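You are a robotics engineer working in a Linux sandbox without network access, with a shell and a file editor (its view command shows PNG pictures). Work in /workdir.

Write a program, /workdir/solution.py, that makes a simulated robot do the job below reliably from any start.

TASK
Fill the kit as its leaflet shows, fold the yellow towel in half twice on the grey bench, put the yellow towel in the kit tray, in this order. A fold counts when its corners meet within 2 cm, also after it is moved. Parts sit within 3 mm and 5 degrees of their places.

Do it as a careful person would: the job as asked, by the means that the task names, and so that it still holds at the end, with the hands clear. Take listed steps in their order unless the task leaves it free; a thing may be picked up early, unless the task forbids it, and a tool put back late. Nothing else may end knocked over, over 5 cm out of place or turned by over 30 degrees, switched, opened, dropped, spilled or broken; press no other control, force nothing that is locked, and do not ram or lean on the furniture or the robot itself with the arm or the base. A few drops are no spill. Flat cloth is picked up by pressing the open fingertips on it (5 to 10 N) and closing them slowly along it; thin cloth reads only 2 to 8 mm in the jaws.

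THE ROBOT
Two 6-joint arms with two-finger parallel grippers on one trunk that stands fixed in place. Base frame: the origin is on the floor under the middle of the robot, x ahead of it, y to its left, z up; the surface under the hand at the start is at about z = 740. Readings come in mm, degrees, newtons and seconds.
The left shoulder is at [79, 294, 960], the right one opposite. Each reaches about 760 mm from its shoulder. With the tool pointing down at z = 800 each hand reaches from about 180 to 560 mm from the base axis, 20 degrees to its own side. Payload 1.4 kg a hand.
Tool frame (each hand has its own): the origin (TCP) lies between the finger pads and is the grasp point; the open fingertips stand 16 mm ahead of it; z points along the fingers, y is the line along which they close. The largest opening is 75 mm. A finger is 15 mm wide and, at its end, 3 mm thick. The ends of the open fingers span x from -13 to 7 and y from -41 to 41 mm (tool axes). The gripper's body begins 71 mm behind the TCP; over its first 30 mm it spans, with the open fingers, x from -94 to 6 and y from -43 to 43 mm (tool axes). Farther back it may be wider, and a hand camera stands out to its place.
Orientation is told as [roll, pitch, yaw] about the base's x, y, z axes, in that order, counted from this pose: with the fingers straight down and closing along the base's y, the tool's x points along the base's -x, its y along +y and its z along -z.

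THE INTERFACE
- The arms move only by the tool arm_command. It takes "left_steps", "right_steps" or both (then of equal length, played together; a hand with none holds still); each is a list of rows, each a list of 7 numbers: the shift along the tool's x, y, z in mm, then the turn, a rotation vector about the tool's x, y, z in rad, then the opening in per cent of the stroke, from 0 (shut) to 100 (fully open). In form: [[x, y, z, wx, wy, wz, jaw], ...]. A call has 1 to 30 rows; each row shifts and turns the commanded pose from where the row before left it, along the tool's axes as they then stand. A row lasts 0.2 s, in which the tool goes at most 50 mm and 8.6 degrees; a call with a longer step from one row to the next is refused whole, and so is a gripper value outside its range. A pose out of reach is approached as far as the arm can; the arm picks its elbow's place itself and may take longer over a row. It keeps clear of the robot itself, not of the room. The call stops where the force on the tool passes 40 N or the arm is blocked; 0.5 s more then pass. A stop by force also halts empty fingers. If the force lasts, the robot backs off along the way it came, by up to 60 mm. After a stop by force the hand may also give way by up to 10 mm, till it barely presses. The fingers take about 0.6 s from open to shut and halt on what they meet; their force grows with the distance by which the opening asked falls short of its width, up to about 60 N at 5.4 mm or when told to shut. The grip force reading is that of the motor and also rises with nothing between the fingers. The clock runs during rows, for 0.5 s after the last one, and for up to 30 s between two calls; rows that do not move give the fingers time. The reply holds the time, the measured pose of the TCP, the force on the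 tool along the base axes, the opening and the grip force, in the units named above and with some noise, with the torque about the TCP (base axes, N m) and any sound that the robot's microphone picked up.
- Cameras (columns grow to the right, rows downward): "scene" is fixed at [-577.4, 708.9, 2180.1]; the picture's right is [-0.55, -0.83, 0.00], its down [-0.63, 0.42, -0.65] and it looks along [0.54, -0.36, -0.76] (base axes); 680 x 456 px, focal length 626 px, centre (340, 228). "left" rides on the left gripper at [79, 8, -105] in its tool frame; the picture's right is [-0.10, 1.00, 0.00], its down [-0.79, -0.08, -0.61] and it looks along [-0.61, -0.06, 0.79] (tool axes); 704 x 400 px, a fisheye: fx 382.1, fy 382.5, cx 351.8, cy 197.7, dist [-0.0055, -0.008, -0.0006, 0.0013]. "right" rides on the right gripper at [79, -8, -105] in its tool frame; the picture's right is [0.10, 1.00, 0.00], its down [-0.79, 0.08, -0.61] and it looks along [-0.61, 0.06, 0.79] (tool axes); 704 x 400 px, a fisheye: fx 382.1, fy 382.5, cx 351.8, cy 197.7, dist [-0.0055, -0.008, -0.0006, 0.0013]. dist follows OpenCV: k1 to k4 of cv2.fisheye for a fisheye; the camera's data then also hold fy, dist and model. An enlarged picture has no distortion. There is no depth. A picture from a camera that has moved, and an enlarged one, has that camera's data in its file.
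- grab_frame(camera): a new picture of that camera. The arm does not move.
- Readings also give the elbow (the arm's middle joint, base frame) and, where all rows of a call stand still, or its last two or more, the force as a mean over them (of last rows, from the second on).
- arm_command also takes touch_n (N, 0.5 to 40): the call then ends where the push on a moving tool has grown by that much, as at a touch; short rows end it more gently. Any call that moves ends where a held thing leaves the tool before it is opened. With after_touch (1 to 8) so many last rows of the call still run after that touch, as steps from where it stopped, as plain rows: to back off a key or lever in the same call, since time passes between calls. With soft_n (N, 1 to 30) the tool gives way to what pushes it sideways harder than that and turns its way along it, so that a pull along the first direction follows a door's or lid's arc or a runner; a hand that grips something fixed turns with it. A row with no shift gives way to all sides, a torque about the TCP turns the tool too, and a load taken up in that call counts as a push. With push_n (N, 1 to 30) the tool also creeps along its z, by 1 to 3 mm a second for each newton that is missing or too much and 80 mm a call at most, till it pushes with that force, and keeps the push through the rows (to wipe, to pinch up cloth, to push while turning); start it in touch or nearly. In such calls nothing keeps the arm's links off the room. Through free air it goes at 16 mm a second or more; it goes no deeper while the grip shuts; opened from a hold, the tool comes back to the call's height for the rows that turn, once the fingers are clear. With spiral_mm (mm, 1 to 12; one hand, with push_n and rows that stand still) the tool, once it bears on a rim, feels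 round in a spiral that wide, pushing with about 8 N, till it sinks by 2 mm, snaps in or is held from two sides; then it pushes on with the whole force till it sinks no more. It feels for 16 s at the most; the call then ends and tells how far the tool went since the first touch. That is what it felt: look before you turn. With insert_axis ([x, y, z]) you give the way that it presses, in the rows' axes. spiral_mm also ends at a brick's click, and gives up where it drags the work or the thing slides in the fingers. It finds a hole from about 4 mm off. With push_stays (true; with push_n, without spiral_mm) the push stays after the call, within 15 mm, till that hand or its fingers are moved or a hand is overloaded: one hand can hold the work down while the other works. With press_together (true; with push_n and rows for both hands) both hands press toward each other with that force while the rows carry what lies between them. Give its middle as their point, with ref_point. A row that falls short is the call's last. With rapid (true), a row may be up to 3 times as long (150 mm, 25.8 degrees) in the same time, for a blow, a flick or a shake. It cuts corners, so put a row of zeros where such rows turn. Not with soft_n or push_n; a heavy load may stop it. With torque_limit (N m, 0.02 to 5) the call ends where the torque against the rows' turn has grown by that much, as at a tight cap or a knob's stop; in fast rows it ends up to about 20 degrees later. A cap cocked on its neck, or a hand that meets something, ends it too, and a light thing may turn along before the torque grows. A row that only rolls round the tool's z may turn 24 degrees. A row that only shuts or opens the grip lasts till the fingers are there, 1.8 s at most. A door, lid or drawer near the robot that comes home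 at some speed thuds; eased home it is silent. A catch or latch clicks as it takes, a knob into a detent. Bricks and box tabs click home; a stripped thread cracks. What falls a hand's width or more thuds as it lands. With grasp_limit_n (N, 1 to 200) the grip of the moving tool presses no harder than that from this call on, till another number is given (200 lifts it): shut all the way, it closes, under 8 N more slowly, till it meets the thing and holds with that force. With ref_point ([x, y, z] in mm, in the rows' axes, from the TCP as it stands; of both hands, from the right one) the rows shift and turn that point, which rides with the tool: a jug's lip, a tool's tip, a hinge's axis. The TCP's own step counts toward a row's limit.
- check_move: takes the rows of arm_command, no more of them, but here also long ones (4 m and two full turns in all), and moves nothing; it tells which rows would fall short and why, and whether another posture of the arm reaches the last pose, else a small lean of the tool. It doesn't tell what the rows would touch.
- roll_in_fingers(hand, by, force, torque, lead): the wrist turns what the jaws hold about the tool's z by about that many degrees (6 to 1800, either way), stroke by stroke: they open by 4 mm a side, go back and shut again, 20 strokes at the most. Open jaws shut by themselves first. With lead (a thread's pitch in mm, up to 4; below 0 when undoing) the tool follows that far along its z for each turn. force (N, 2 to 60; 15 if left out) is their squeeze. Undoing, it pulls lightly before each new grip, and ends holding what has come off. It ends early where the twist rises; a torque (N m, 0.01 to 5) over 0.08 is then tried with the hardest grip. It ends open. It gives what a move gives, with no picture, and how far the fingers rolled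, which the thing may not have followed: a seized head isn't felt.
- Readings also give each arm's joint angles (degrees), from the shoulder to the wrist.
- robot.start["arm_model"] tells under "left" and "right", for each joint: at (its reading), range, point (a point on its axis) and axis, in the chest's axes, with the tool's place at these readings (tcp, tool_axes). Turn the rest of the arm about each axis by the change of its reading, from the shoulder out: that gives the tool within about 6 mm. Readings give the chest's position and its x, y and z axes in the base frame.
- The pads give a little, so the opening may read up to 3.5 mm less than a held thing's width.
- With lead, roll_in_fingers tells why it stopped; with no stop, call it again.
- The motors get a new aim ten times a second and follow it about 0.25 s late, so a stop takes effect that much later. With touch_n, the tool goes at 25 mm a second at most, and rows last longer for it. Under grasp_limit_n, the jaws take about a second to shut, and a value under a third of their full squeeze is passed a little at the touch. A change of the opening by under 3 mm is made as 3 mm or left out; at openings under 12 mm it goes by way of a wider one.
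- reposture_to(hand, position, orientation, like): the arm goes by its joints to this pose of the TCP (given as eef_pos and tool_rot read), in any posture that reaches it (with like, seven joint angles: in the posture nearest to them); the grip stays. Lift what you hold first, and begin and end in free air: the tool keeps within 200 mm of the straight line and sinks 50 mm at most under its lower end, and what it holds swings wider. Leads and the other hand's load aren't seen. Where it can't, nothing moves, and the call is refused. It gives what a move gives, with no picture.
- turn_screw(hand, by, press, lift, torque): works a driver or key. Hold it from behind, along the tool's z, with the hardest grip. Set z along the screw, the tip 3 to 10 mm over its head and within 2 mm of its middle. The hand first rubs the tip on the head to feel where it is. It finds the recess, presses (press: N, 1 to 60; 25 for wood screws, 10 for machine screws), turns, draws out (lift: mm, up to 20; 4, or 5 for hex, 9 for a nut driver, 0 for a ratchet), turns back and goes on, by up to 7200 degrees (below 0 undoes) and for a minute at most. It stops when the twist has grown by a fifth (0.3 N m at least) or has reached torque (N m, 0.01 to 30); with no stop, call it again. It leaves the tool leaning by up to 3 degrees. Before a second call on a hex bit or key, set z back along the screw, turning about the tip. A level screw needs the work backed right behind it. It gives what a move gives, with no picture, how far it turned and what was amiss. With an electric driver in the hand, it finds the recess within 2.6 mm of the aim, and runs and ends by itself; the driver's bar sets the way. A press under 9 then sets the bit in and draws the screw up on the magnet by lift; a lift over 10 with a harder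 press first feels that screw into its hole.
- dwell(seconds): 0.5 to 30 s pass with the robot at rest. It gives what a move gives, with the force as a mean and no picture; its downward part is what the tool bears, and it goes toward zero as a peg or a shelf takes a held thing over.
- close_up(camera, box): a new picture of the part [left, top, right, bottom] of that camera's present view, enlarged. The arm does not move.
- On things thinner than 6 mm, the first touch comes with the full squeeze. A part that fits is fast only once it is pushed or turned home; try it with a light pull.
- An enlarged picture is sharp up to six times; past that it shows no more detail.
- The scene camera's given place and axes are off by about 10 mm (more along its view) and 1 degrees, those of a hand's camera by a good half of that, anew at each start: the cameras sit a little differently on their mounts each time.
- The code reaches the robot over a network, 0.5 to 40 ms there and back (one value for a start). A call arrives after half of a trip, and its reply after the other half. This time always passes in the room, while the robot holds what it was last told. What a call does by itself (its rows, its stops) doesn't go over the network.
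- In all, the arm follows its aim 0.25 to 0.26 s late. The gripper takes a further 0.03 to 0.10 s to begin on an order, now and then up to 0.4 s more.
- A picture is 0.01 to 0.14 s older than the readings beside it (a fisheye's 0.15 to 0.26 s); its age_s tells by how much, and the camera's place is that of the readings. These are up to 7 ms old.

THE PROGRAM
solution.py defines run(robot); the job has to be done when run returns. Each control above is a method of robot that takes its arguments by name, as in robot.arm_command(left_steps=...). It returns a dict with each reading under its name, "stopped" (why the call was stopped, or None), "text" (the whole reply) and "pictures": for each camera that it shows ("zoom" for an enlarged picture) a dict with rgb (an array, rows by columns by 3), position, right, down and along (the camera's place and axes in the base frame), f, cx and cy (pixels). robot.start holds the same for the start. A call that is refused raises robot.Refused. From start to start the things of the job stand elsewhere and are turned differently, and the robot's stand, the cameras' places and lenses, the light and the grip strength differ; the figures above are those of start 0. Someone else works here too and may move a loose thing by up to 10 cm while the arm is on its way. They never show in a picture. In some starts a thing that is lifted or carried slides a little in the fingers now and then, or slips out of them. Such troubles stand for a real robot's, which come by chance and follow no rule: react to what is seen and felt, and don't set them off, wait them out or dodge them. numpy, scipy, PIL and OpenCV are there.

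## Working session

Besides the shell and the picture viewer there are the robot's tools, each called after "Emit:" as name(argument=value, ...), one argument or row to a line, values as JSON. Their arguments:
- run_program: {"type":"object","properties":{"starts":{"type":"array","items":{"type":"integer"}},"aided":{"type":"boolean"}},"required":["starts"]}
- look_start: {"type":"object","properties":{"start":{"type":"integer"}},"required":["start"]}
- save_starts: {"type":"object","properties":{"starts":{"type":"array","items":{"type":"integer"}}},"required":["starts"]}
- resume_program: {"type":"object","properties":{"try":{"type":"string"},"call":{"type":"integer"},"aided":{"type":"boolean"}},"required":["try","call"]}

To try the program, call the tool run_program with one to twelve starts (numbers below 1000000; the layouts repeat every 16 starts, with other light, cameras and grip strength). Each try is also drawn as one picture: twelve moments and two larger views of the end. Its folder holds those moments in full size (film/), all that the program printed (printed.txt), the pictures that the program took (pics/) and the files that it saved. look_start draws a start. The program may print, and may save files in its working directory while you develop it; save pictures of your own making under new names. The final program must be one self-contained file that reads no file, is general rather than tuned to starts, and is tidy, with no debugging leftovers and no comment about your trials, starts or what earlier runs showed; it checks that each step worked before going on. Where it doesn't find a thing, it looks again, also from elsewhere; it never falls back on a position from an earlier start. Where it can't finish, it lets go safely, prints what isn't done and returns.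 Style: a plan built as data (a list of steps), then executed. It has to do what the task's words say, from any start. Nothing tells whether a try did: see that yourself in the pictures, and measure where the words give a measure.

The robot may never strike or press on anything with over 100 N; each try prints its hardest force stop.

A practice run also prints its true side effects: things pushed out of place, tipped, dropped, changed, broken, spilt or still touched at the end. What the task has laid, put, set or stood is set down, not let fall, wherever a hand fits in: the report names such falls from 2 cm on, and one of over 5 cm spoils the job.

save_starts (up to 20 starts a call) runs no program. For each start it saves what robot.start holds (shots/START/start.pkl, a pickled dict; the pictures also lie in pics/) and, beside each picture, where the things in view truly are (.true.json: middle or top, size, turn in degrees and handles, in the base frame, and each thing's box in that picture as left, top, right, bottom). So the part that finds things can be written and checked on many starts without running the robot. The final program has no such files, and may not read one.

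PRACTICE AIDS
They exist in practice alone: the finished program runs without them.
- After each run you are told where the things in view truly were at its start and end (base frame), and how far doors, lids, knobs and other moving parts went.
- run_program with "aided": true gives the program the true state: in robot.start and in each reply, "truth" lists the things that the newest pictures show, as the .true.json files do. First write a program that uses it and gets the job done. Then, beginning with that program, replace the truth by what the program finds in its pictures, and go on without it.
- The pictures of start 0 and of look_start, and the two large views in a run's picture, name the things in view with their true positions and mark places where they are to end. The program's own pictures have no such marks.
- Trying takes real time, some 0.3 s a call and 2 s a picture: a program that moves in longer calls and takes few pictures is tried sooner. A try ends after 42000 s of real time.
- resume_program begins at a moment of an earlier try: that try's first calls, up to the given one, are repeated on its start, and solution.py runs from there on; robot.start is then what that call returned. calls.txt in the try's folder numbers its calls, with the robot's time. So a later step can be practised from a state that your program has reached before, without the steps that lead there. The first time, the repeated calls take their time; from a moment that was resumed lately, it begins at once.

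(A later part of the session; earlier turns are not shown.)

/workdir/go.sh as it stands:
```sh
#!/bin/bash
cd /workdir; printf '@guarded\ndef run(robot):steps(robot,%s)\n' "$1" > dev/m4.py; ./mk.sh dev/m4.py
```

```bash
cd /workdir && cat src/g_towel.py
```

```text
# ---------------------------------------------------------------- seeing the towel

TOWEL_SIDES = (315.0, 335.0)
TOWEL_SIDE = np.mean(TOWEL_SIDES)
# An outline's corners are rounded, so its diagonal falls a little short of the cloth's.
TOWEL_DIAGONAL = np.hypot(*TOWEL_SIDES) - 7
LAYER = 1.15
CELL = 2.0


@dataclass
class Corner:
    """A corner of an outline: its tip, where its two sides would meet, their angle and the heading that halves it."""

    tip: np.ndarray
    apex: np.ndarray
    angle: float
    inward: float

    @property
    def bluntness(self):
        return float((self.tip - self.apex) @ toward(self.inward))

    @property
    def doubt(self):
        """How unlike one of the towel's own corners it is."""
        return abs(self.angle - 88) / (15 if self.angle > 88 else 30) + max(self.bluntness - 6, 0) / 5


class Shape:
    """The towel's outline on the bench: points a cell apart, running anticlockwise, and its share of the open towel's area."""

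    def __init__(self, mask, origin, trailing, convex, ignored):
        self.trailing = trailing
        # White print at the hem can pass for bench and leave a notch.
        mask = cv2.morphologyEx(np.uint8(mask), cv2.MORPH_CLOSE, cv2.getStructuringElement(cv2.MORPH_ELLIPSE, (27, 27)), borderValue=0) | mask
        contours = cv2.findContours(mask, cv2.RETR_EXTERNAL, cv2.CHAIN_APPROX_NONE)[0]
        contour = max(contours, key=cv2.contourArea)
        contour = cv2.convexHull(contour, clockwise=True) if convex else contour
        points = origin + CELL * contour[:, 0, ::-1]
        run = np.cumsum(length(points - np.roll(points, 1, 0)))
        points = [np.interp(np.arange(0, run[-1], CELL), run, axis, period=run[-1]) for axis in points.T]
        self.points = ndimage.gaussian_filter1d(points, 1.2, mode="wrap").T
        self.free = ~ndimage.maximum_filter(ignored, 7)[tuple(np.int32((self.points - origin) / CELL).T)]
        self.share = cv2.contourArea(contour) * (CELL / TOWEL_SIDE) ** 2

    def depth(self, points):
        """How far inside the outline each point lies."""
        return np.array([cv2.pointPolygonTest(np.float32(self.points), point, True) for point in points.tolist()])

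    def chords(self, inset):
        """Pairs of places along the trailing rim, those first that span the longest straight piece of it.

        Cloth that has hung and been trailed ends in its own hems on that side, never in a crease.
        """
        places = grid(self.points.min(0), self.points.max(0), 3).reshape(-1, 2)
        places, chords = places[self.depth(places) > inset], []
        for outward, slack in itertools.product(self.trailing + np.arange(-76, 77, 4), (8, 20, 40, 70) if len(places) else ()):
            rim = places[places @ toward(outward) > (places @ toward(outward)).max() - slack]
            ends = rim[np.argmax(rim @ toward(outward + np.array([-65, 65])).T, 0)]
            span, depths = length(ends[1] - ends[0]), self.depth(np.linspace(*ends, 20)) - inset
            if span > 105:
                chords.append((min(span, 840 - 2 * span) - 2.5 * depths.max() + depths.min(), ends))
        return [ends for _, ends in sorted(chords, key=lambda chord: -chord[0])]

    def corners(self):
        def chord(first, last):
            return unit(np.roll(self.points, -last, 0) - np.roll(self.points, -first, 0))

        bend = wrapped(heading(chord(0, 14)) - heading(chord(-14, 0)))
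        corners = []
        for k in np.flatnonzero((bend > 28) & (bend == ndimage.maximum_filter1d(bend, 31, mode="wrap"))):
            near, before, after = np.roll(self.points, 12 - k, 0)[:25], chord(-28, -12)[k], chord(12, 28)[k]
            angle = 180 - wrapped(heading(after) - heading(before))
            inward = heading(after) + angle / 2
            apex = near[0] + before * np.linalg.lstsq(np.c_[before, after], near[-1] - near[0], rcond=0.1)[0][0]
            corners.append(Corner(near[np.argmin(near @ toward(inward))], apex, angle, inward))
        return corners

    def quadrangle(self):
        """The corners of the outline's rectangle, anticlockwise from the right end of the crease."""
        frame, size, _ = self.rectangle()
        apexes = apply(frame, raised(size / 2 * [[-1, -1], [1, -1], [1, 1], [-1, 1]]))[:, :2]
        return [Corner(self.points[np.argmin(self.points @ toward(inward))], apex, 90, inward)
                for apex, inward in zip(apexes, heading(frame[:3, 0]) + np.arange(45, 360, 90))]

    def dog_ear(self, corner):
        """How much broader the outline is at this corner than a tip that lies out can make it."""
        end = self.points[(self.points - corner.tip) @ toward(corner.inward) < 6]
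        return np.ptp(end @ toward(corner.inward + 90)) - 31

    def extent(self, frame, y):
        """Where the outline crosses the line that runs along the frame's x at this y."""
        points = apply(inverse(frame), raised(self.points))
        xs = points[abs(points[:, 1] - y) < 22, 0]
        return np.percentile(xs[xs < xs.mean()], 35), np.percentile(xs[xs > xs.mean()], 65)

    def rectangle(self):
        """The rectangle along the outline's sides: its frame, its size and how far the outline strays from it."""
        middle, size, yaw = cv2.minAreaRect(np.float32(self.points))

        def strays(values):
            x, y, _ = apply(inverse(pose(raised(values[:2]), yawed(values[2]))), raised(self.points[self.free])).T
            return outside(abs(x) - values[3] / 2, abs(y) - values[4] / 2)

        usual = self.trailing + wrapped(yaw - self.trailing, 90)
        size = size[::-1] if round((yaw - usual) / 90) % 2 else size
        best = least_squares(strays, [*middle, usual, *size], loss="cauchy", f_scale=2.0).x
        return pose(raised(best[:2]), yawed(best[2])), best[3:], abs(strays(best)).max()


def local_mean(values, mask, spread):
    weights = cv2.GaussianBlur(np.float32(mask), (0, 0), spread / CELL)
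    return cv2.GaussianBlur(np.float32(values * mask), (0, 0), spread / CELL) / (weights + 1e-9)


def towel_cells(work, view, cells, steepness):
    """Which cells of the bench this picture shows, and which of them the towel covers."""
    for order, frame in known_frames(work, None).items():
        view.hide(body_points(order.kind, frame, 3), 2)
    for arm in work.arms:
        for hull in gripper_hulls(arm.width) + [arm.outline(0)[-12:-4]]:
            if apply(inverse(view.frame) @ arm.tool, hull)[:, 2].min() > 40:
                view.hide(apply(arm.tool, hull), 6)
        for middle in arm.balls(arm.tool[None])[0, -7:]:
            if apply(inverse(view.frame), middle)[2] > 70:
                view.hide(middle + 55 * np.r_[view.frame[:3, :2].T, -view.frame[:3, :2].T], 6)
    pixels, picture = view.project(cells), balanced(work, view)
    colours = sample(picture, pixels)
    seen = (sample(view.clear, pixels) > 0.99) & (unit(view.eye - cells)[..., 2] > steepness)
    seen &= work.leaflet_room(cells) > 4
    view.hide(tray_box(work.tray), 3)
    off_tray, off_bench = sample(view.clear, pixels) > 0.99, cells[..., 0] < BENCH[0, 0] + 4
    on_bench = seen & off_tray & ~off_bench
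    red, green, blue = np.moveaxis(colours, -1, 0)
    saturation, hue = length(chroma(colours)), heading(chroma(colours))
    # Over-exposed cloth is pale, but then it is brighter than the bench.
    dyed = seen & off_tray & np.where(green > 1, saturation > 0.12, ~off_bench & (saturation > 0.25))
    dyed &= saturation > 0.55 * local_mean(saturation, dyed & (hue > 35), 30)
    dyed = cv2.morphologyEx(np.uint8(dyed), cv2.MORPH_OPEN, np.ones((3, 3))) > 0
    away = ndimage.distance_transform_edt(~dyed) * CELL
    white = np.zeros_like(dyed)
    for channel, brightest in zip((green, blue), picture.max((0, 1))[1:]):
        bench = local_mean(channel, on_bench & (away > 12), 20)
        white |= on_bench & (away < 22) & (channel > np.clip((bench + brightest) / 2, 1.06 * bench, 1.22 * bench))
    # The tray's wood is yellowish too, but pale where it is lit; the floor is as red as the towel's print.
    yellowness = np.maximum(green - blue, red - green) * (seen & (~off_bench | (hue > 35)))
    cloth = dyed | white | (~on_bench & (yellowness > 0.62 * np.median(np.r_[yellowness[yellowness > 0.5], [0.8] * 500])))
    mended = cv2.morphologyEx(np.uint8(cloth), cv2.MORPH_CLOSE, cv2.getStructuringElement(cv2.MORPH_ELLIPSE, (31, 15)), borderValue=0)
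    return seen, cloth | (seen & off_bench & (mended > 0))


def see_towel(work, level=2.0, convex=False, beyond=None):
    """Look at the towel from above, first where it is expected, till all its outline is seen.

    With the frame `beyond` the right hand stays where it is, and only the cloth ahead of that frame counts.
    """
    cells = raised(grid(*BENCH + [[-64, 4], [-4, -4]], CELL), level)
    ignored = np.zeros(cells.shape[:2], bool) if beyond is None else apply(inverse(beyond), cells)[..., 0] < 0
    unknown = (work.leaflet_room(cells) > 12) & (parts_room(work, cells, None) > 40) & ~ignored
    mask, votes = np.zeros(cells.shape[:2], bool), np.zeros(cells.shape[:2])
    wanted = work.towel_area
    for _ in range(10):
        wanted = wanted[work.random.permutation(len(wanted))[:80]]
        arm = work.left
        if beyond is None:
            arm = min(work.arms, key=lambda arm: length(wanted.mean(0) + [0, 200, 0] - arm.shoulder))
            work.park(work.other(arm))
        if not work.face(arm, wanted, border=14, within=650, steepness=0.72).any() and mask.any():
            break
        work.tag = 'towel'
        seen, cloth = towel_cells(work, work.look(arm), cells, 0.55)
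        votes, unknown = votes + 2 * cloth - seen, unknown & ~seen
        mask = ndimage.binary_fill_holes(ndimage.binary_closing(votes > 0, iterations=2)) & ~ignored
        labels, _ = ndimage.label(ndimage.binary_opening(mask, iterations=2))
        sizes = np.bincount(labels.ravel(), minlength=2)[1:] * CELL ** 2
        mask = (labels == np.argmax(sizes) + 1) & (sizes.max() > 2500)
        away = ndimage.distance_transform_edt(~mask) * CELL * mask.any()
        if (unknown & ~mask & (away < 7)).sum() < 10:
            break
        wanted = cells[unknown & (away < 70)]
    if not mask.any():
        raise Failure("the towel is nowhere to be seen")
    work.towel = Shape(mask, cells[0, 0, :2], work.towel_trailing, convex, ignored)
    work.towel_area = cells[(away > 10) & (away < 20)]
    VIEWS[-1].update(shape=work.towel.points)
    show(work)


def tip_height(work, arm, corner):
    """How high the tip of this corner stands; seen from low over the cloth, it then juts out beyond the hems."""
    frame, cells = pose(raised(corner.apex, 1), yawed(corner.inward - 45)), raised(grid([-50, -50], [130, 130], CELL))
    marks = apply(frame, raised([[-40, -40], [-20, 40], [40, -20], [-20, 130], [130, -20]]))
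    work.park(work.other(arm))
    work.face(arm, marks, within=480, normal=unit(raised(toward(corner.inward), 0.55)), steepness=0.8)
    work.tag = 'tip'
    view = work.look(arm)
    points = cells[towel_cells(work, view, apply(frame, cells), 0.3)[1]]
    hems = [np.percentile(points[points[:, 1 - k] > 80, k], 1) for k in (0, 1)]
    x, y, z = apply(inverse(frame), view.eye)
    log('tip', (sum(hems) - points.sum(1).min()) * z / (x + y), hems, np.round([x, y, z]), corner.apex.round(), CC())
    return (sum(hems) - points.sum(1).min()) * z / (x + y)
```

```bash
cd /workdir && cat src/h_cloth.py
```

```text
# ---------------------------------------------------------------- handling cloth

PINCH_FORCE, PINCH_SPAN, PINCH_INSET = 7.0, 58.0, 36.0
# Turns of a hand about the axes of a hanger, those that disturb the cloth least coming first.
NUDGE_COST = np.array([1, 0.3, 1.3])
NUDGES = np.array(sorted(itertools.product(range(-72, 73, 8), repeat=3), key=lambda angles: length(NUDGE_COST * angles)))
IMPOSSIBLE = 1000


def tip_pose(place, axes):
    """The hand's pose with the lowest edge of its fingertips at this place."""
    drop = np.minimum(axes[..., 2, 0] * 7, axes[..., 2, 0] * -13)
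    return pose(place - FINGERTIP * axes[..., 2] - drop[..., None] * UP, axes)


def hand_room(work, arm, tools, opening=20.0):
    """How freely the hand can take each pose; negative where it cannot."""
    room = np.minimum(arm.slack(tools) - 2, arm.body_room(tools) - 8)
    shape = hand_points(arm, opening)
    points, margin = apply_each(tools[room > 0], shape), np.where(shape[:, 2] > -20, -10, 8)
    rooms = [points[..., 2] - margin, work.leaflet_room(points) - 10, work.tray_room(points) - margin / 2,
             parts_room(work, points, None) - 4]
    room[room > 0] = np.minimum(room[room > 0], np.min(rooms, (0, 2), initial=10))
    return room


def cheapest(choices):
    """Given each hand's poses with their costs: the best set in which the arms keep apart, and its cost."""
    picks = {arm: np.argsort(costs)[:90] for arm, (_, costs) in choices.items()}
    tools, costs = ([choices[arm][column][pick] for arm, pick in picks.items()] for column in (0, 1))
    total = costs[0]
    if len(choices) == 2:
        total = np.add.outer(*costs) + crowding(arms_apart(*zip(choices, tools)) / 3 - 7)
    best = np.unravel_index(np.argmin(total), total.shape)
    return {arm: poses[k] for arm, poses, k in zip(choices, tools, best)}, total[best]


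def crowding(room):
    """The cost of having so little room."""
    return 5 * np.maximum(5 - room, 0) + IMPOSSIBLE * (room <= 0)


def eased(work, tools, bar=np.eye(4)):
    """The poses nearest to these that the hands can take with their fingertips in the same places."""
    for count, enough in ((1, 15), (300, IMPOSSIBLE), (len(NUDGES), np.inf)):
        turns = bar[:3, :3] @ turn(np.radians(NUDGES[:count])) @ bar[:3, :3].T
        choices = {}
        for arm, tool in tools.items():
            poses = pose(apply(tool, FINGERTIP * UP), turns @ tool[:3, :3]) @ pose(-FINGERTIP * UP)
            choices[arm] = poses, length(NUDGES[:count] * NUDGE_COST) + crowding(hand_room(work, arm, poses))
        best, cost = cheapest(choices)
        if cost < enough:
            break
    return best


def glide(work, stations, step, rest=0, bar=np.eye(4)):
    """Take the fingertips through these sets of poses, the hands turning only as far as they must."""
    path = [{arm: arm.aim for arm in stations[0]}]
    for station in stations:
        tools = eased(work, station, bar)
        if max(gap(path[-1][arm], tools[arm])[1] for arm in tools) > 12:
            path.append(eased(work, {arm: blend(path[-1][arm], tools[arm], 0.5) for arm in tools}, bar))
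        path.append(tools)
    work.move({arm: [tools[arm] for tools in path[1:]] for arm in path[0]}, step, rest)
    if max(gap(arm.tool, tool)[0] for arm, tool in path[-1].items()) > 35:
        raise Failure("the hands did not get where they were sent")


def pinches(work, arm, place, axes, yaws, travel=UP):
    """Poses with their costs for a pinch along one of the headings `axes`, the middle one for choice.

    The hand faces roughly one of the `yaws`, and can go on by `travel` without turning.
    """
    axis, yaw, lean = (values.ravel() for values in np.meshgrid(axes, yaws, np.arange(-30, 55, 3)))
    tools = tip_pose(place, hand_axes(axis + 90 * np.sign(wrapped(yaw - axis)), lean))
    room = np.minimum(hand_room(work, arm, tools, 55), arm.slack(shifted(tools, travel + 40 * UP)))
    room[room > 0] = np.minimum(room[room > 0], hand_room(work, arm, shifted(tools[room > 0], travel)))
    return tools, abs(lean) + 1.7 * abs(axis - np.mean(axes)) + 12 * abs(arm.angles_for(tools)[:, 5]) + crowding(room)


def plan_pinch(work, places, axes, yaws, play=0, hands=None, travels=(UP, UP)):
    """The best hands and poses for pinches at one or two places on the bench, or None."""
    places, slews = raised(places), np.arange(-play, play + 1, 10)
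    places[:, 2] = TRAY_FLOOR * (work.tray_room(places + UP) < 0)
    teams = [arms for arms in itertools.permutations(hands or work.arms, len(places))
             if (places[0] - places[-1]) @ (arms[0].shoulder - arms[-1].shoulder) >= 0]
    plans = [cheapest({arm: pinches(work, arm, place, axis + slews, yaw, travel)
                       for arm, place, axis, yaw, travel in zip(arms, places, axes, yaws, travels)}) for arms in teams]
    tools, cost = min(plans, key=lambda plan: plan[1])
    return tools if cost < IMPOSSIBLE else None


def holds(arm):
    return arm.squeeze > 1.2 and arm.width > 1.5


def hover(work, tools, opening):
    """Bring the open hands over these poses, each from its own side."""
    for arm in work.arms:
        if arm not in tools:
            work.park(arm)
    above = eased(work, {arm: work.outward(arm, shifted(tools[arm], 85 * UP), 120 * (len(tools) - 1)) for arm in tools})
    for arm in sorted(above, key=work.is_parked):
        arm.jaw = opening
        work.reach(arm, above[arm], 120)
    work.move({arm: [shifted(tool, 55 * UP)] for arm, tool in tools.items()}, step=20, rest=1)


def press(work, tools, tolerance):
    """Set the fingertips down on the cloth and press on it."""
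    near = {arm: shifted(tool, 10 * UP) for arm, tool in tools.items()}
    work.move({arm: [tool] for arm, tool in near.items()}, step=20, rest=1)
    work.settle(near, tolerance)
    work.move({arm: [shifted(arm.aim, -9 * UP)] for arm in tools}, step=6)
    work.bear_down(tools, PINCH_FORCE)
    log('press', *[(inverse(t) @ a.tool @ pose(16 * UP))[:3, 3] - 16 * UP for a, t in tools.items()])


def pinch(work, tools, opening=PINCH_SPAN, tolerance=20):
    """Gather the cloth into a ridge between the fingertips; a hand that misses tries again, opened wider."""
    hover(work, tools, opening)
    for _ in range(3):
        press(work, tools, tolerance)
        clamp(work, tools)
        tools = {arm: tool for arm, tool in tools.items() if not holds(arm)}
        if not tools:
            return
        full(work, *tools)
        work.move({arm: [shifted(tool, 25 * UP)] for arm, tool in tools.items()}, step=12)
        work.set_jaws({arm: STROKE for arm in tools})
    raise Failure("the fingers did not catch the cloth")


def work_jaws(work, arms, opening, anchor=None):
    """Take the jaws slowly to this opening; the finger nearer to the point `anchor` stays in its place."""
    count, paths, openings = int(max(abs(arm.jaw - opening) for arm in arms) / 4.4) + 1, {}, {}
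    for arm in arms:
        way = arm.aim[:3, 1] * [1, 1, abs(arm.aim[2, 1]) > 0.4]
        way *= 0 if anchor is None else np.sign(way @ (anchor - arm.aim[:3, 3]))
        openings[arm] = [*np.linspace(arm.jaw, opening, count)[1:], opening, opening]
        paths[arm] = [shifted(arm.aim, (arm.jaw - jaw) / 2 * way) for jaw in openings[arm]]
    work.follow(paths, openings, grasp_limit_n=9)


def clamp(work, arms, anchor=None):
    """Shut the jaws gently on the cloth, and harder where it resists."""
    work_jaws(work, arms, 0, anchor)
    log('pinch', *[(a.hand[0], a.width) for a in arms])
    wads = {arm: 0 for arm in arms if arm.width > 7}
    if wads:
        work.set_jaws(wads, grasp_limit_n=35)
        log('wad', *[a.width for a in wads])


class Hanger:
    """The hands that hold the cloth, moved as one rigid bar.

    The bar's frame lies midway between the fingertips, with y along the bar; the cloth trails along x.
    """

    def __init__(self, work, arms, trailing):
        tips = [apply(arm.tool, FINGERTIP * UP) for arm in arms]
        if len(tips) == 2:
            trailing += wrapped(heading(tips[0] - tips[1]) + 90 - trailing, 180)
        self.work = work
        self.frame = pose(raised(np.mean(tips, 0)), yawed(trailing))
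        self.hands = {arm: inverse(at_height(self.frame, tip[2])) @ arm.tool for arm, tip in zip(arms, tips)}
        self.sides = {arm: np.sign(round(apply(hand, FINGERTIP * UP)[1])) for arm, hand in self.hands.items()}

    @property
    def place(self):
        return self.frame[:2, 3]

    @property
    def loaded(self):
        return all(map(holds, self.hands))

    def go(self, frames, step=25.0, rest=0):
        """Carry the bar through these frames."""
        spans = [(*ends, int(max(np.divide(gap(*ends), (170, 35)))) + 1) for ends in zip([self.frame, *frames], frames)]
        frames = [blend(first, second, (k + 1) / count) for first, second, count in spans for k in range(count)]
        glide(self.work, [{arm: frame @ hand for arm, hand in self.hands.items()} for frame in frames], step, rest, frames[-1])
        self.frame = frames[-1]

    def widen(self, distance):
        self.hands = {arm: shifted(hand, [0, self.sides[arm] * distance / 2, 0]) for arm, hand in self.hands.items()}

    def tighten(self):
        """Draw the hands apart till the cloth holds them back; returns how far apart they are then."""
        for _ in range(10):
            self.widen(24)
            self.go([self.frame], 6, 1)
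            asked, span = (length(np.subtract(*(apply(tool, FINGERTIP * UP) for tool in tools)))
                           for tools in (self.hands.values(), [arm.tool for arm in self.hands]))
            if asked - span > 11 or not self.loaded:
                break
        log('taut', asked, span)
        self.widen(span - asked - 3)
        return span

    def trail(self, end, stations, step):
        """Trail the cloth onto the bench toward the frame `end`; a station is a distance from it, a height and a tilt."""
        frames = [end @ twist([x, 0, z, 0, -tilt, 0]) for x, z, tilt in stations]
        self.go(frames[:1], 22, 4)
        log('bar', tips(self.work, levelled(self.frame)), rel(levelled(self.frame)))
        say(self.work, 'hung')
        self.go(frames[1:], step, 1)
        say(self.work, 'laid')
        self.work.expect_towel(end, [-50, -180], [stations[0][1] + 20, 180])

    def withdraw(self):
        """Rise from the cloth and feel that none of it has stayed between the fingers."""
        self.widen(90)
        self.go([at_height(levelled(self.frame), 110)])
        self.work.set_jaws({arm: 0 for arm in self.hands}, grasp_limit_n=200)
        say(self.work, 'free')
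        if any(map(holds, self.hands)):
            raise Failure("the cloth clings to the fingers")

    def lay_out(self, end, hang, run):
        """Lay out cloth that hangs that far down over the distance `run`, and smooth out the pinched ridges.

        The hands come down toward the cloth, so that a drooping corner is not tucked under; that leaves a pleat.
        """
        self.work.hangings += 1
        beyond = end @ pose([40, 0, 0])
        tools = {arm: beyond @ hand for arm, hand in self.hands.items()}
        tools, _ = cheapest({arm: pinches(self.work, arm, raised(apply(tool, FINGERTIP * UP)),
                                          heading(tool[:3, 1]) + np.arange(-60, 61, 10), heading(tool[:3, 1]) - 90)
                             for arm, tool in tools.items()})
        log('release', told(tools))
        self.hands = {arm: inverse(beyond) @ tool for arm, tool in tools.items()}
        stations = [(run, hang + 30), (run - 30, hang - 10), (0.8 * hang, 0.75 * hang), (0.48 * hang, 0.45 * hang), (20, 55)]
        self.trail(end, [(min(x, run), z, 0) for x, z in stations], 25)
        self.widen(-16)
        self.go([end @ pose([30, 0, 36]), end @ pose([60, 0, 3])], 7)
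        self.work.bear_down(self.hands, 4)
        work_jaws(self.work, self.hands, STROKE, apply(end, [hang, 0, 0]))
        say(self.work, 'open')
        self.go([end @ pose(45 * UP)], 12)
        self.withdraw()

    def double(self, end, hang, run, tilt):
        """Lift cloth by its middle till its halves hang together, and draw it down flat over the distance `run`.

        The ends brush the bench for a long way first, so that no corner is tucked under.
        """
        self.go([at_height(self.frame, z) for z in (60, hang + 35)], 15)
        log('lifted', told({arm: arm.tool for arm in self.hands}), tips(self.work, levelled(self.frame)), rel(levelled(self.frame)))
        self.go([end @ pose([run, 0, hang + 30])], 22)
        stations = [(run, hang + 12, 0), (run - 20, hang - 3, 0), (run - 75, hang - 27, 0.2), (20, 18, 1), (0, 9, 1)]
        self.trail(end, np.array(stations) * [1, 1, tilt], 15)


def smooth(work, corners, slack, middle):
    """Draw two opposite corners of the open towel apart by `slack`, then brush their tips outward and flat in turn.

    The hands share the way so that the towel turns and moves toward the frame `middle`.
    """
    corners = sorted(corners, key=work.towel.dog_ear)
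    tips = np.array([corner.tip for corner in corners])
    ways = unit(tips - tips[::-1])
    axis = heading(ways[0])
    askew = np.clip(np.radians(wrapped(heading(middle[:3, 0]) + 45 - axis, 90)) * TOWEL_DIAGONAL, -slack, slack)
    draws = sum(raised(np.clip(total / 2 + lines @ (middle[:2, 3] - tips.mean(0)), *sorted((0, total)))[:, None] * lines)
                for total, lines in ((slack, ways), (askew, left_of(ways))))
    # A corner that is hard to reach goes without its brushing, or is even held farther in.
    for spans in itertools.product(*[(44 if work.towel.dog_ear(corner) > 0 else 28, 0, -36) for corner in corners]):
        places = tips + (np.minimum(spans, 0)[:, None] - 34) * ways
        ends = draws + raised(np.maximum(spans, 0)[:, None] * ways)
        tools = plan_pinch(work, places, [axis] * 2, [(axis - 90, axis + 90)] * 2, 80, travels=ends)
        if tools:
            break
    else:
        raise Failure("the towel's corners cannot be reached")
    log('smooth', told(tools), round(slack), draws[:, :2].round().ravel(), spans)
    paths = {}
    for (arm, tool), draw in zip(tools.items(), draws):
        pressing = [arm.preloaded(shifted(tool, share * draw), -5 * UP) for share in (0, 0, 1)]
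        paths[arm] = [shifted(tool, 15 * UP), shifted(tool, 2 * UP), *pressing]
    hover(work, tools, 0)
    work.move(paths, step=8, rest=1)
    say(work, 'stroked')
    for (arm, tool), draw, end in zip(tools.items(), draws, ends):
        paths[arm] = [shifted(tool, end + z * UP) for z in (5, 1, 30, 90)]
        work.move({arm: [shifted(tool, draw + 6 * UP), *paths[arm][:2], arm.preloaded(shifted(tool, end), -5 * UP)]}, step=8)
    say(work, 'brushed')
    work.move({arm: path[2:3] for arm, path in paths.items()}, step=15)
    glide(work, [{arm: path[3] for arm, path in paths.items()}], 20)


def uncurl(work, corner, span):
    """Brush a curled tip down and crease it the other way by a pinch of this span, so that it stays down."""
    way, narrow = raised(toward(corner.inward)), 10
    place = raised(corner.apex) + (span + 5) * way
    tools = plan_pinch(work, [place], [corner.inward], [(corner.inward - 90, corner.inward + 90)], 30)
    if tools is None:
        raise Failure("the towel's corners cannot be reached")
    log('uncurl', span, told(tools), corner.apex)
    hover(work, tools, narrow)
    work.move({arm: [shifted(tool, 7 * UP)] for arm, tool in tools.items()}, step=20, rest=1)
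    work_jaws(work, tools, span, place + 100 * way)
    press(work, {arm: shifted(tool, (narrow - span) / 2 * way) for arm, tool in tools.items()}, 2)
    for opening in (4, span + 5):
        work_jaws(work, tools, opening, place + 100 * way)
    work.move({arm: [shifted(arm.tool, 50 * UP)] for arm in tools}, step=10)
```

```bash
cd /workdir && ./go.sh 'fails=3,cap=2200' && python3 strip.py /tmp/clean.py; cat mk.sh; tail -60 solution.py
```

```text
unused in parts_in {'eye'}
unused in fit_part {'eye'}
undefined set()
2437 lines; over 120: 21 longest 142 ; dbg []
#!/bin/bash
cd /workdir; cat src/[a-y]_*.py dev/dbg.py "$@" > solution.py; python3 -m py_compile solution.py; cat src/[a-y]_*.py > dev/sol.py; cat >> dev/sol.py <<'F'

import pickle
np.set_printoptions(precision=1,suppress=True,linewidth=200)
VIEWS=[{}]
def log(*a):print(*a)
def views(run):
    L=pickle.load(open(f'/workdir/runs/{run}/views.pkl','rb'))
    for l in L:
        v=View.__new__(View);v.__dict__.update(l['view']);
        if v.rgb.ndim<3:v.rgb=cv2.imdecode(v.rgb,-1);v.clear=cv2.imdecode(v.clear,-1)
        v.clear=v.clear.astype(np.float32);l['view']=v
    return L
def TT(truth):
    t=truth['kit tray'];return inverse(pose([*t['centre'][:2],740],yawed(t['yaw']+90)))
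def _mk(c,d):o=c.__new__(c);o.__dict__.update(d);return o
def _work(d):
    w=_mk(Workplace,d);w.left,w.right=w.arms=[_mk(Arm,{**a,'lens':_mk(View,a['lens'])}) for a in d['arms']];w.orders=[_mk(Part,o) for o in d['orders']]
    w.parts={w.orders[i]:_mk(Part,p) for i,p in d['parts'].items()};w.filled={w.orders[i] for i in d['filled']};w.towel=d['towel'] and _mk(Shape,d['towel']);return w
def cp(run,n):return _work(pickle.load(open(f'/workdir/runs/{run}/cp{n}.pkl','rb'))['w'])
def say(*a):pass
F
echo "def rel(*a):return ''" >> dev/sol.py
grep '^def told' dev/dbg.py >> dev/sol.py
echo "def CC():return ''" >> dev/sol.py
SCENE='/workdir/shots/0/start.pkl'
def full(w,*arms):
    for a in arms:w.tag='snap';w.look(a)
def say(w,t,extra=None):
    log(t,*[f'{a.width}/{a.squeeze}N z{apply(a.tool,[0,0,16])[2]:.0f}' for a in w.arms],CC() if extra is None else [e.round() for e in extra.values()])
    if t in SNAP.get(Rig.k,''):peek(w)
    if t.upper() in SNAP.get(Rig.k,''):full(w,*w.arms)
def show(w):
    s=w.towel;f,size,stray=s.rectangle()
    log('shape',round(s.share,2),f[:2,3].round(),round(heading(f[:3,0])),size.round(),round(stray),[round(c.bluntness) for c in s.quadrangle()] if stray<30 else '',CC())
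def mark(w):
    checkpoint(w,Rig.k,'mark')
    if time.time()-_T0>getattr(Rig,'cap',9999):raise Failure('CAP')
def _key(r):return '/workdir/dev/cp/%.1f_%.0f_%.0f.pkl'%(r['clock'],*[np.round(sum(r[h+'_eef_pos'])/5) for h in HANDS])
def checkpoint(w,k,name):
    r=w.call('dwell',seconds=.5);rb=w.robot;w.robot=None
    import io,sys
    S=dict(w=_plain(w),n=Rig.n,k=k,truth=Rig.truth,T0=getattr(Rig,'T0',None),pos=r['left_eef_pos']+r['right_eef_pos']);pickle.dump(S,open(_key(r),'wb'));pickle.dump(S,open(f'cp{Rig.n}.pkl','wb'));w.robot=rb;log('CP next',k,name,'t',r['clock'],round(time.time()-_T0))
def _plain(w):
    d=dict(w.__dict__);d.pop('last',0);d.pop('left');d.pop('right');d['arms']=[{**a.__dict__,'lens':{**a.lens.__dict__,'rgb':None,'clear':np.uint8(a.lens.clear)}} for a in w.arms]
    d['orders']=[o.__dict__ for o in w.orders];d['parts']={w.orders.index(o):p.__dict__ for o,p in w.parts.items()};d['filled']=[w.orders.index(o) for o in w.filled];d['towel']=w.towel and w.towel.__dict__;return d
def _mk(c,d):o=c.__new__(c);o.__dict__.update(d);return o
def _work(d):
    w=_mk(Workplace,d);w.left,w.right=w.arms=[_mk(Arm,{**a,'lens':_mk(View,a['lens'])}) for a in d['arms']];w.orders=[_mk(Part,o) for o in d['orders']]
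    w.parts={w.orders[i]:_mk(Part,p) for i,p in d['parts'].items()};w.filled={w.orders[i] for i in d['filled']};w.towel=d['towel'] and _mk(Shape,d['towel']);return w
def restore(robot):
    import glob
    r=robot.start
    if r['clock']==0:
        Rig.truth.update({t['name']:t for t in r.get('truth') or [] if 'centre' in t})
        if Rig.truth:Rig.T0=TT()
        w=startup(robot)
        return w,0
    L=[pickle.load(open(f,'rb')) for f in glob.glob('/workdir/dev/cp/*.pkl') if abs(float(f.split('/')[-1].split('_')[0])-r['clock'])<.35]
    S=min(L,key=lambda S:length(np.subtract(S['pos'],r['left_eef_pos']+r['right_eef_pos'])));w=_work(S['w']);w.robot=robot;[a.note(r) for a in w.arms];Rig.n=S['n'];Rig.truth.update(S['truth']);Rig.T0=S['T0'];return w,S['k']
def steps(robot,first=None,last=99,fails=99,snaps={},cap=1900):
    SNAP.update(snaps);Rig.cap=cap
    w,k=restore(robot);k=max(k,3) if first is None else first;L=JOB[1:]+TIDYING;F=Counter()
    w.__dict__.setdefault('towel_area',raised(grid([-170,170],[150,550],30)).reshape(-1,3));w.__dict__.setdefault('towel_trailing',0);w.__dict__.setdefault('hangings',0);w.towel and w.towel.__dict__.setdefault('trailing',0);w.__dict__.setdefault('towel_size',np.array([320,335]))
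    while k<min(len(L),last):
        s=L[k];Rig.k=k
        try:s.action(w,*s.arguments);k+=1
        except (Failure,robot.Refused) as e:
            log('FAIL',s.task,e);let_go(w);F[s]+=1;k-=s.back
            if F[s]==s.tries or sum(v for q,v in F.items() if q.action not in(smooth_towel,spread_towel) and L.index(q)>8)>=fails:last=0
        checkpoint(w,k,s.action.__name__)
        if time.time()-_T0>cap and k<13:log('CAP');break
    return w

def rel(f):return str(apply(inverse(f),apply(Rig.T0,Rig.truth['yellow towel']['own_corners'])).round().astype(int).tolist()).replace(', ',',') if 'yellow towel' in Rig.truth else ''
def told(T):return T and [(a.hand[0],*[round(v) for v in Rotation.from_matrix(t[:3,:3]@FINGERS_DOWN).as_euler('ZXY',degrees=True)[[0,2,1]]*[1,-1,1]]) for a,t in T.items()]
def tips(w,f):return [apply(inverse(f)@a.tool,16*UP).round() for a in w.arms]
def closeups(w):
    f,size,_=w.towel.rectangle();w.tag='close';a=min(w.arms,key=w.is_parked)
    w.look(a,raised(np.r_[w.towel.points-25,w.towel.points+25,w.towel.points+[25,-25],w.towel.points-[25,-25]]));VIEWS[-1].update(outline=w.towel.points,k=Rig.k);w.tag=''
    if Rig.k in(17,19):
        q=w.towel.quadrangle()[1];p=raised(q.apex+18*toward(q.inward)+45*np.array([[1,1],[1,-1],[-1,1],[-1,-1]]),5)
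        w.face(a,p,within=330,normal=unit(np.r_[-toward(q.inward-30),.9]),steepness=.5);w.tag='slant';w.look(a,p);w.tag='';VIEWS[-1].update(outline=w.towel.points,k=Rig.k)
@guarded
def run(robot):steps(robot,fails=3,cap=2200)
```

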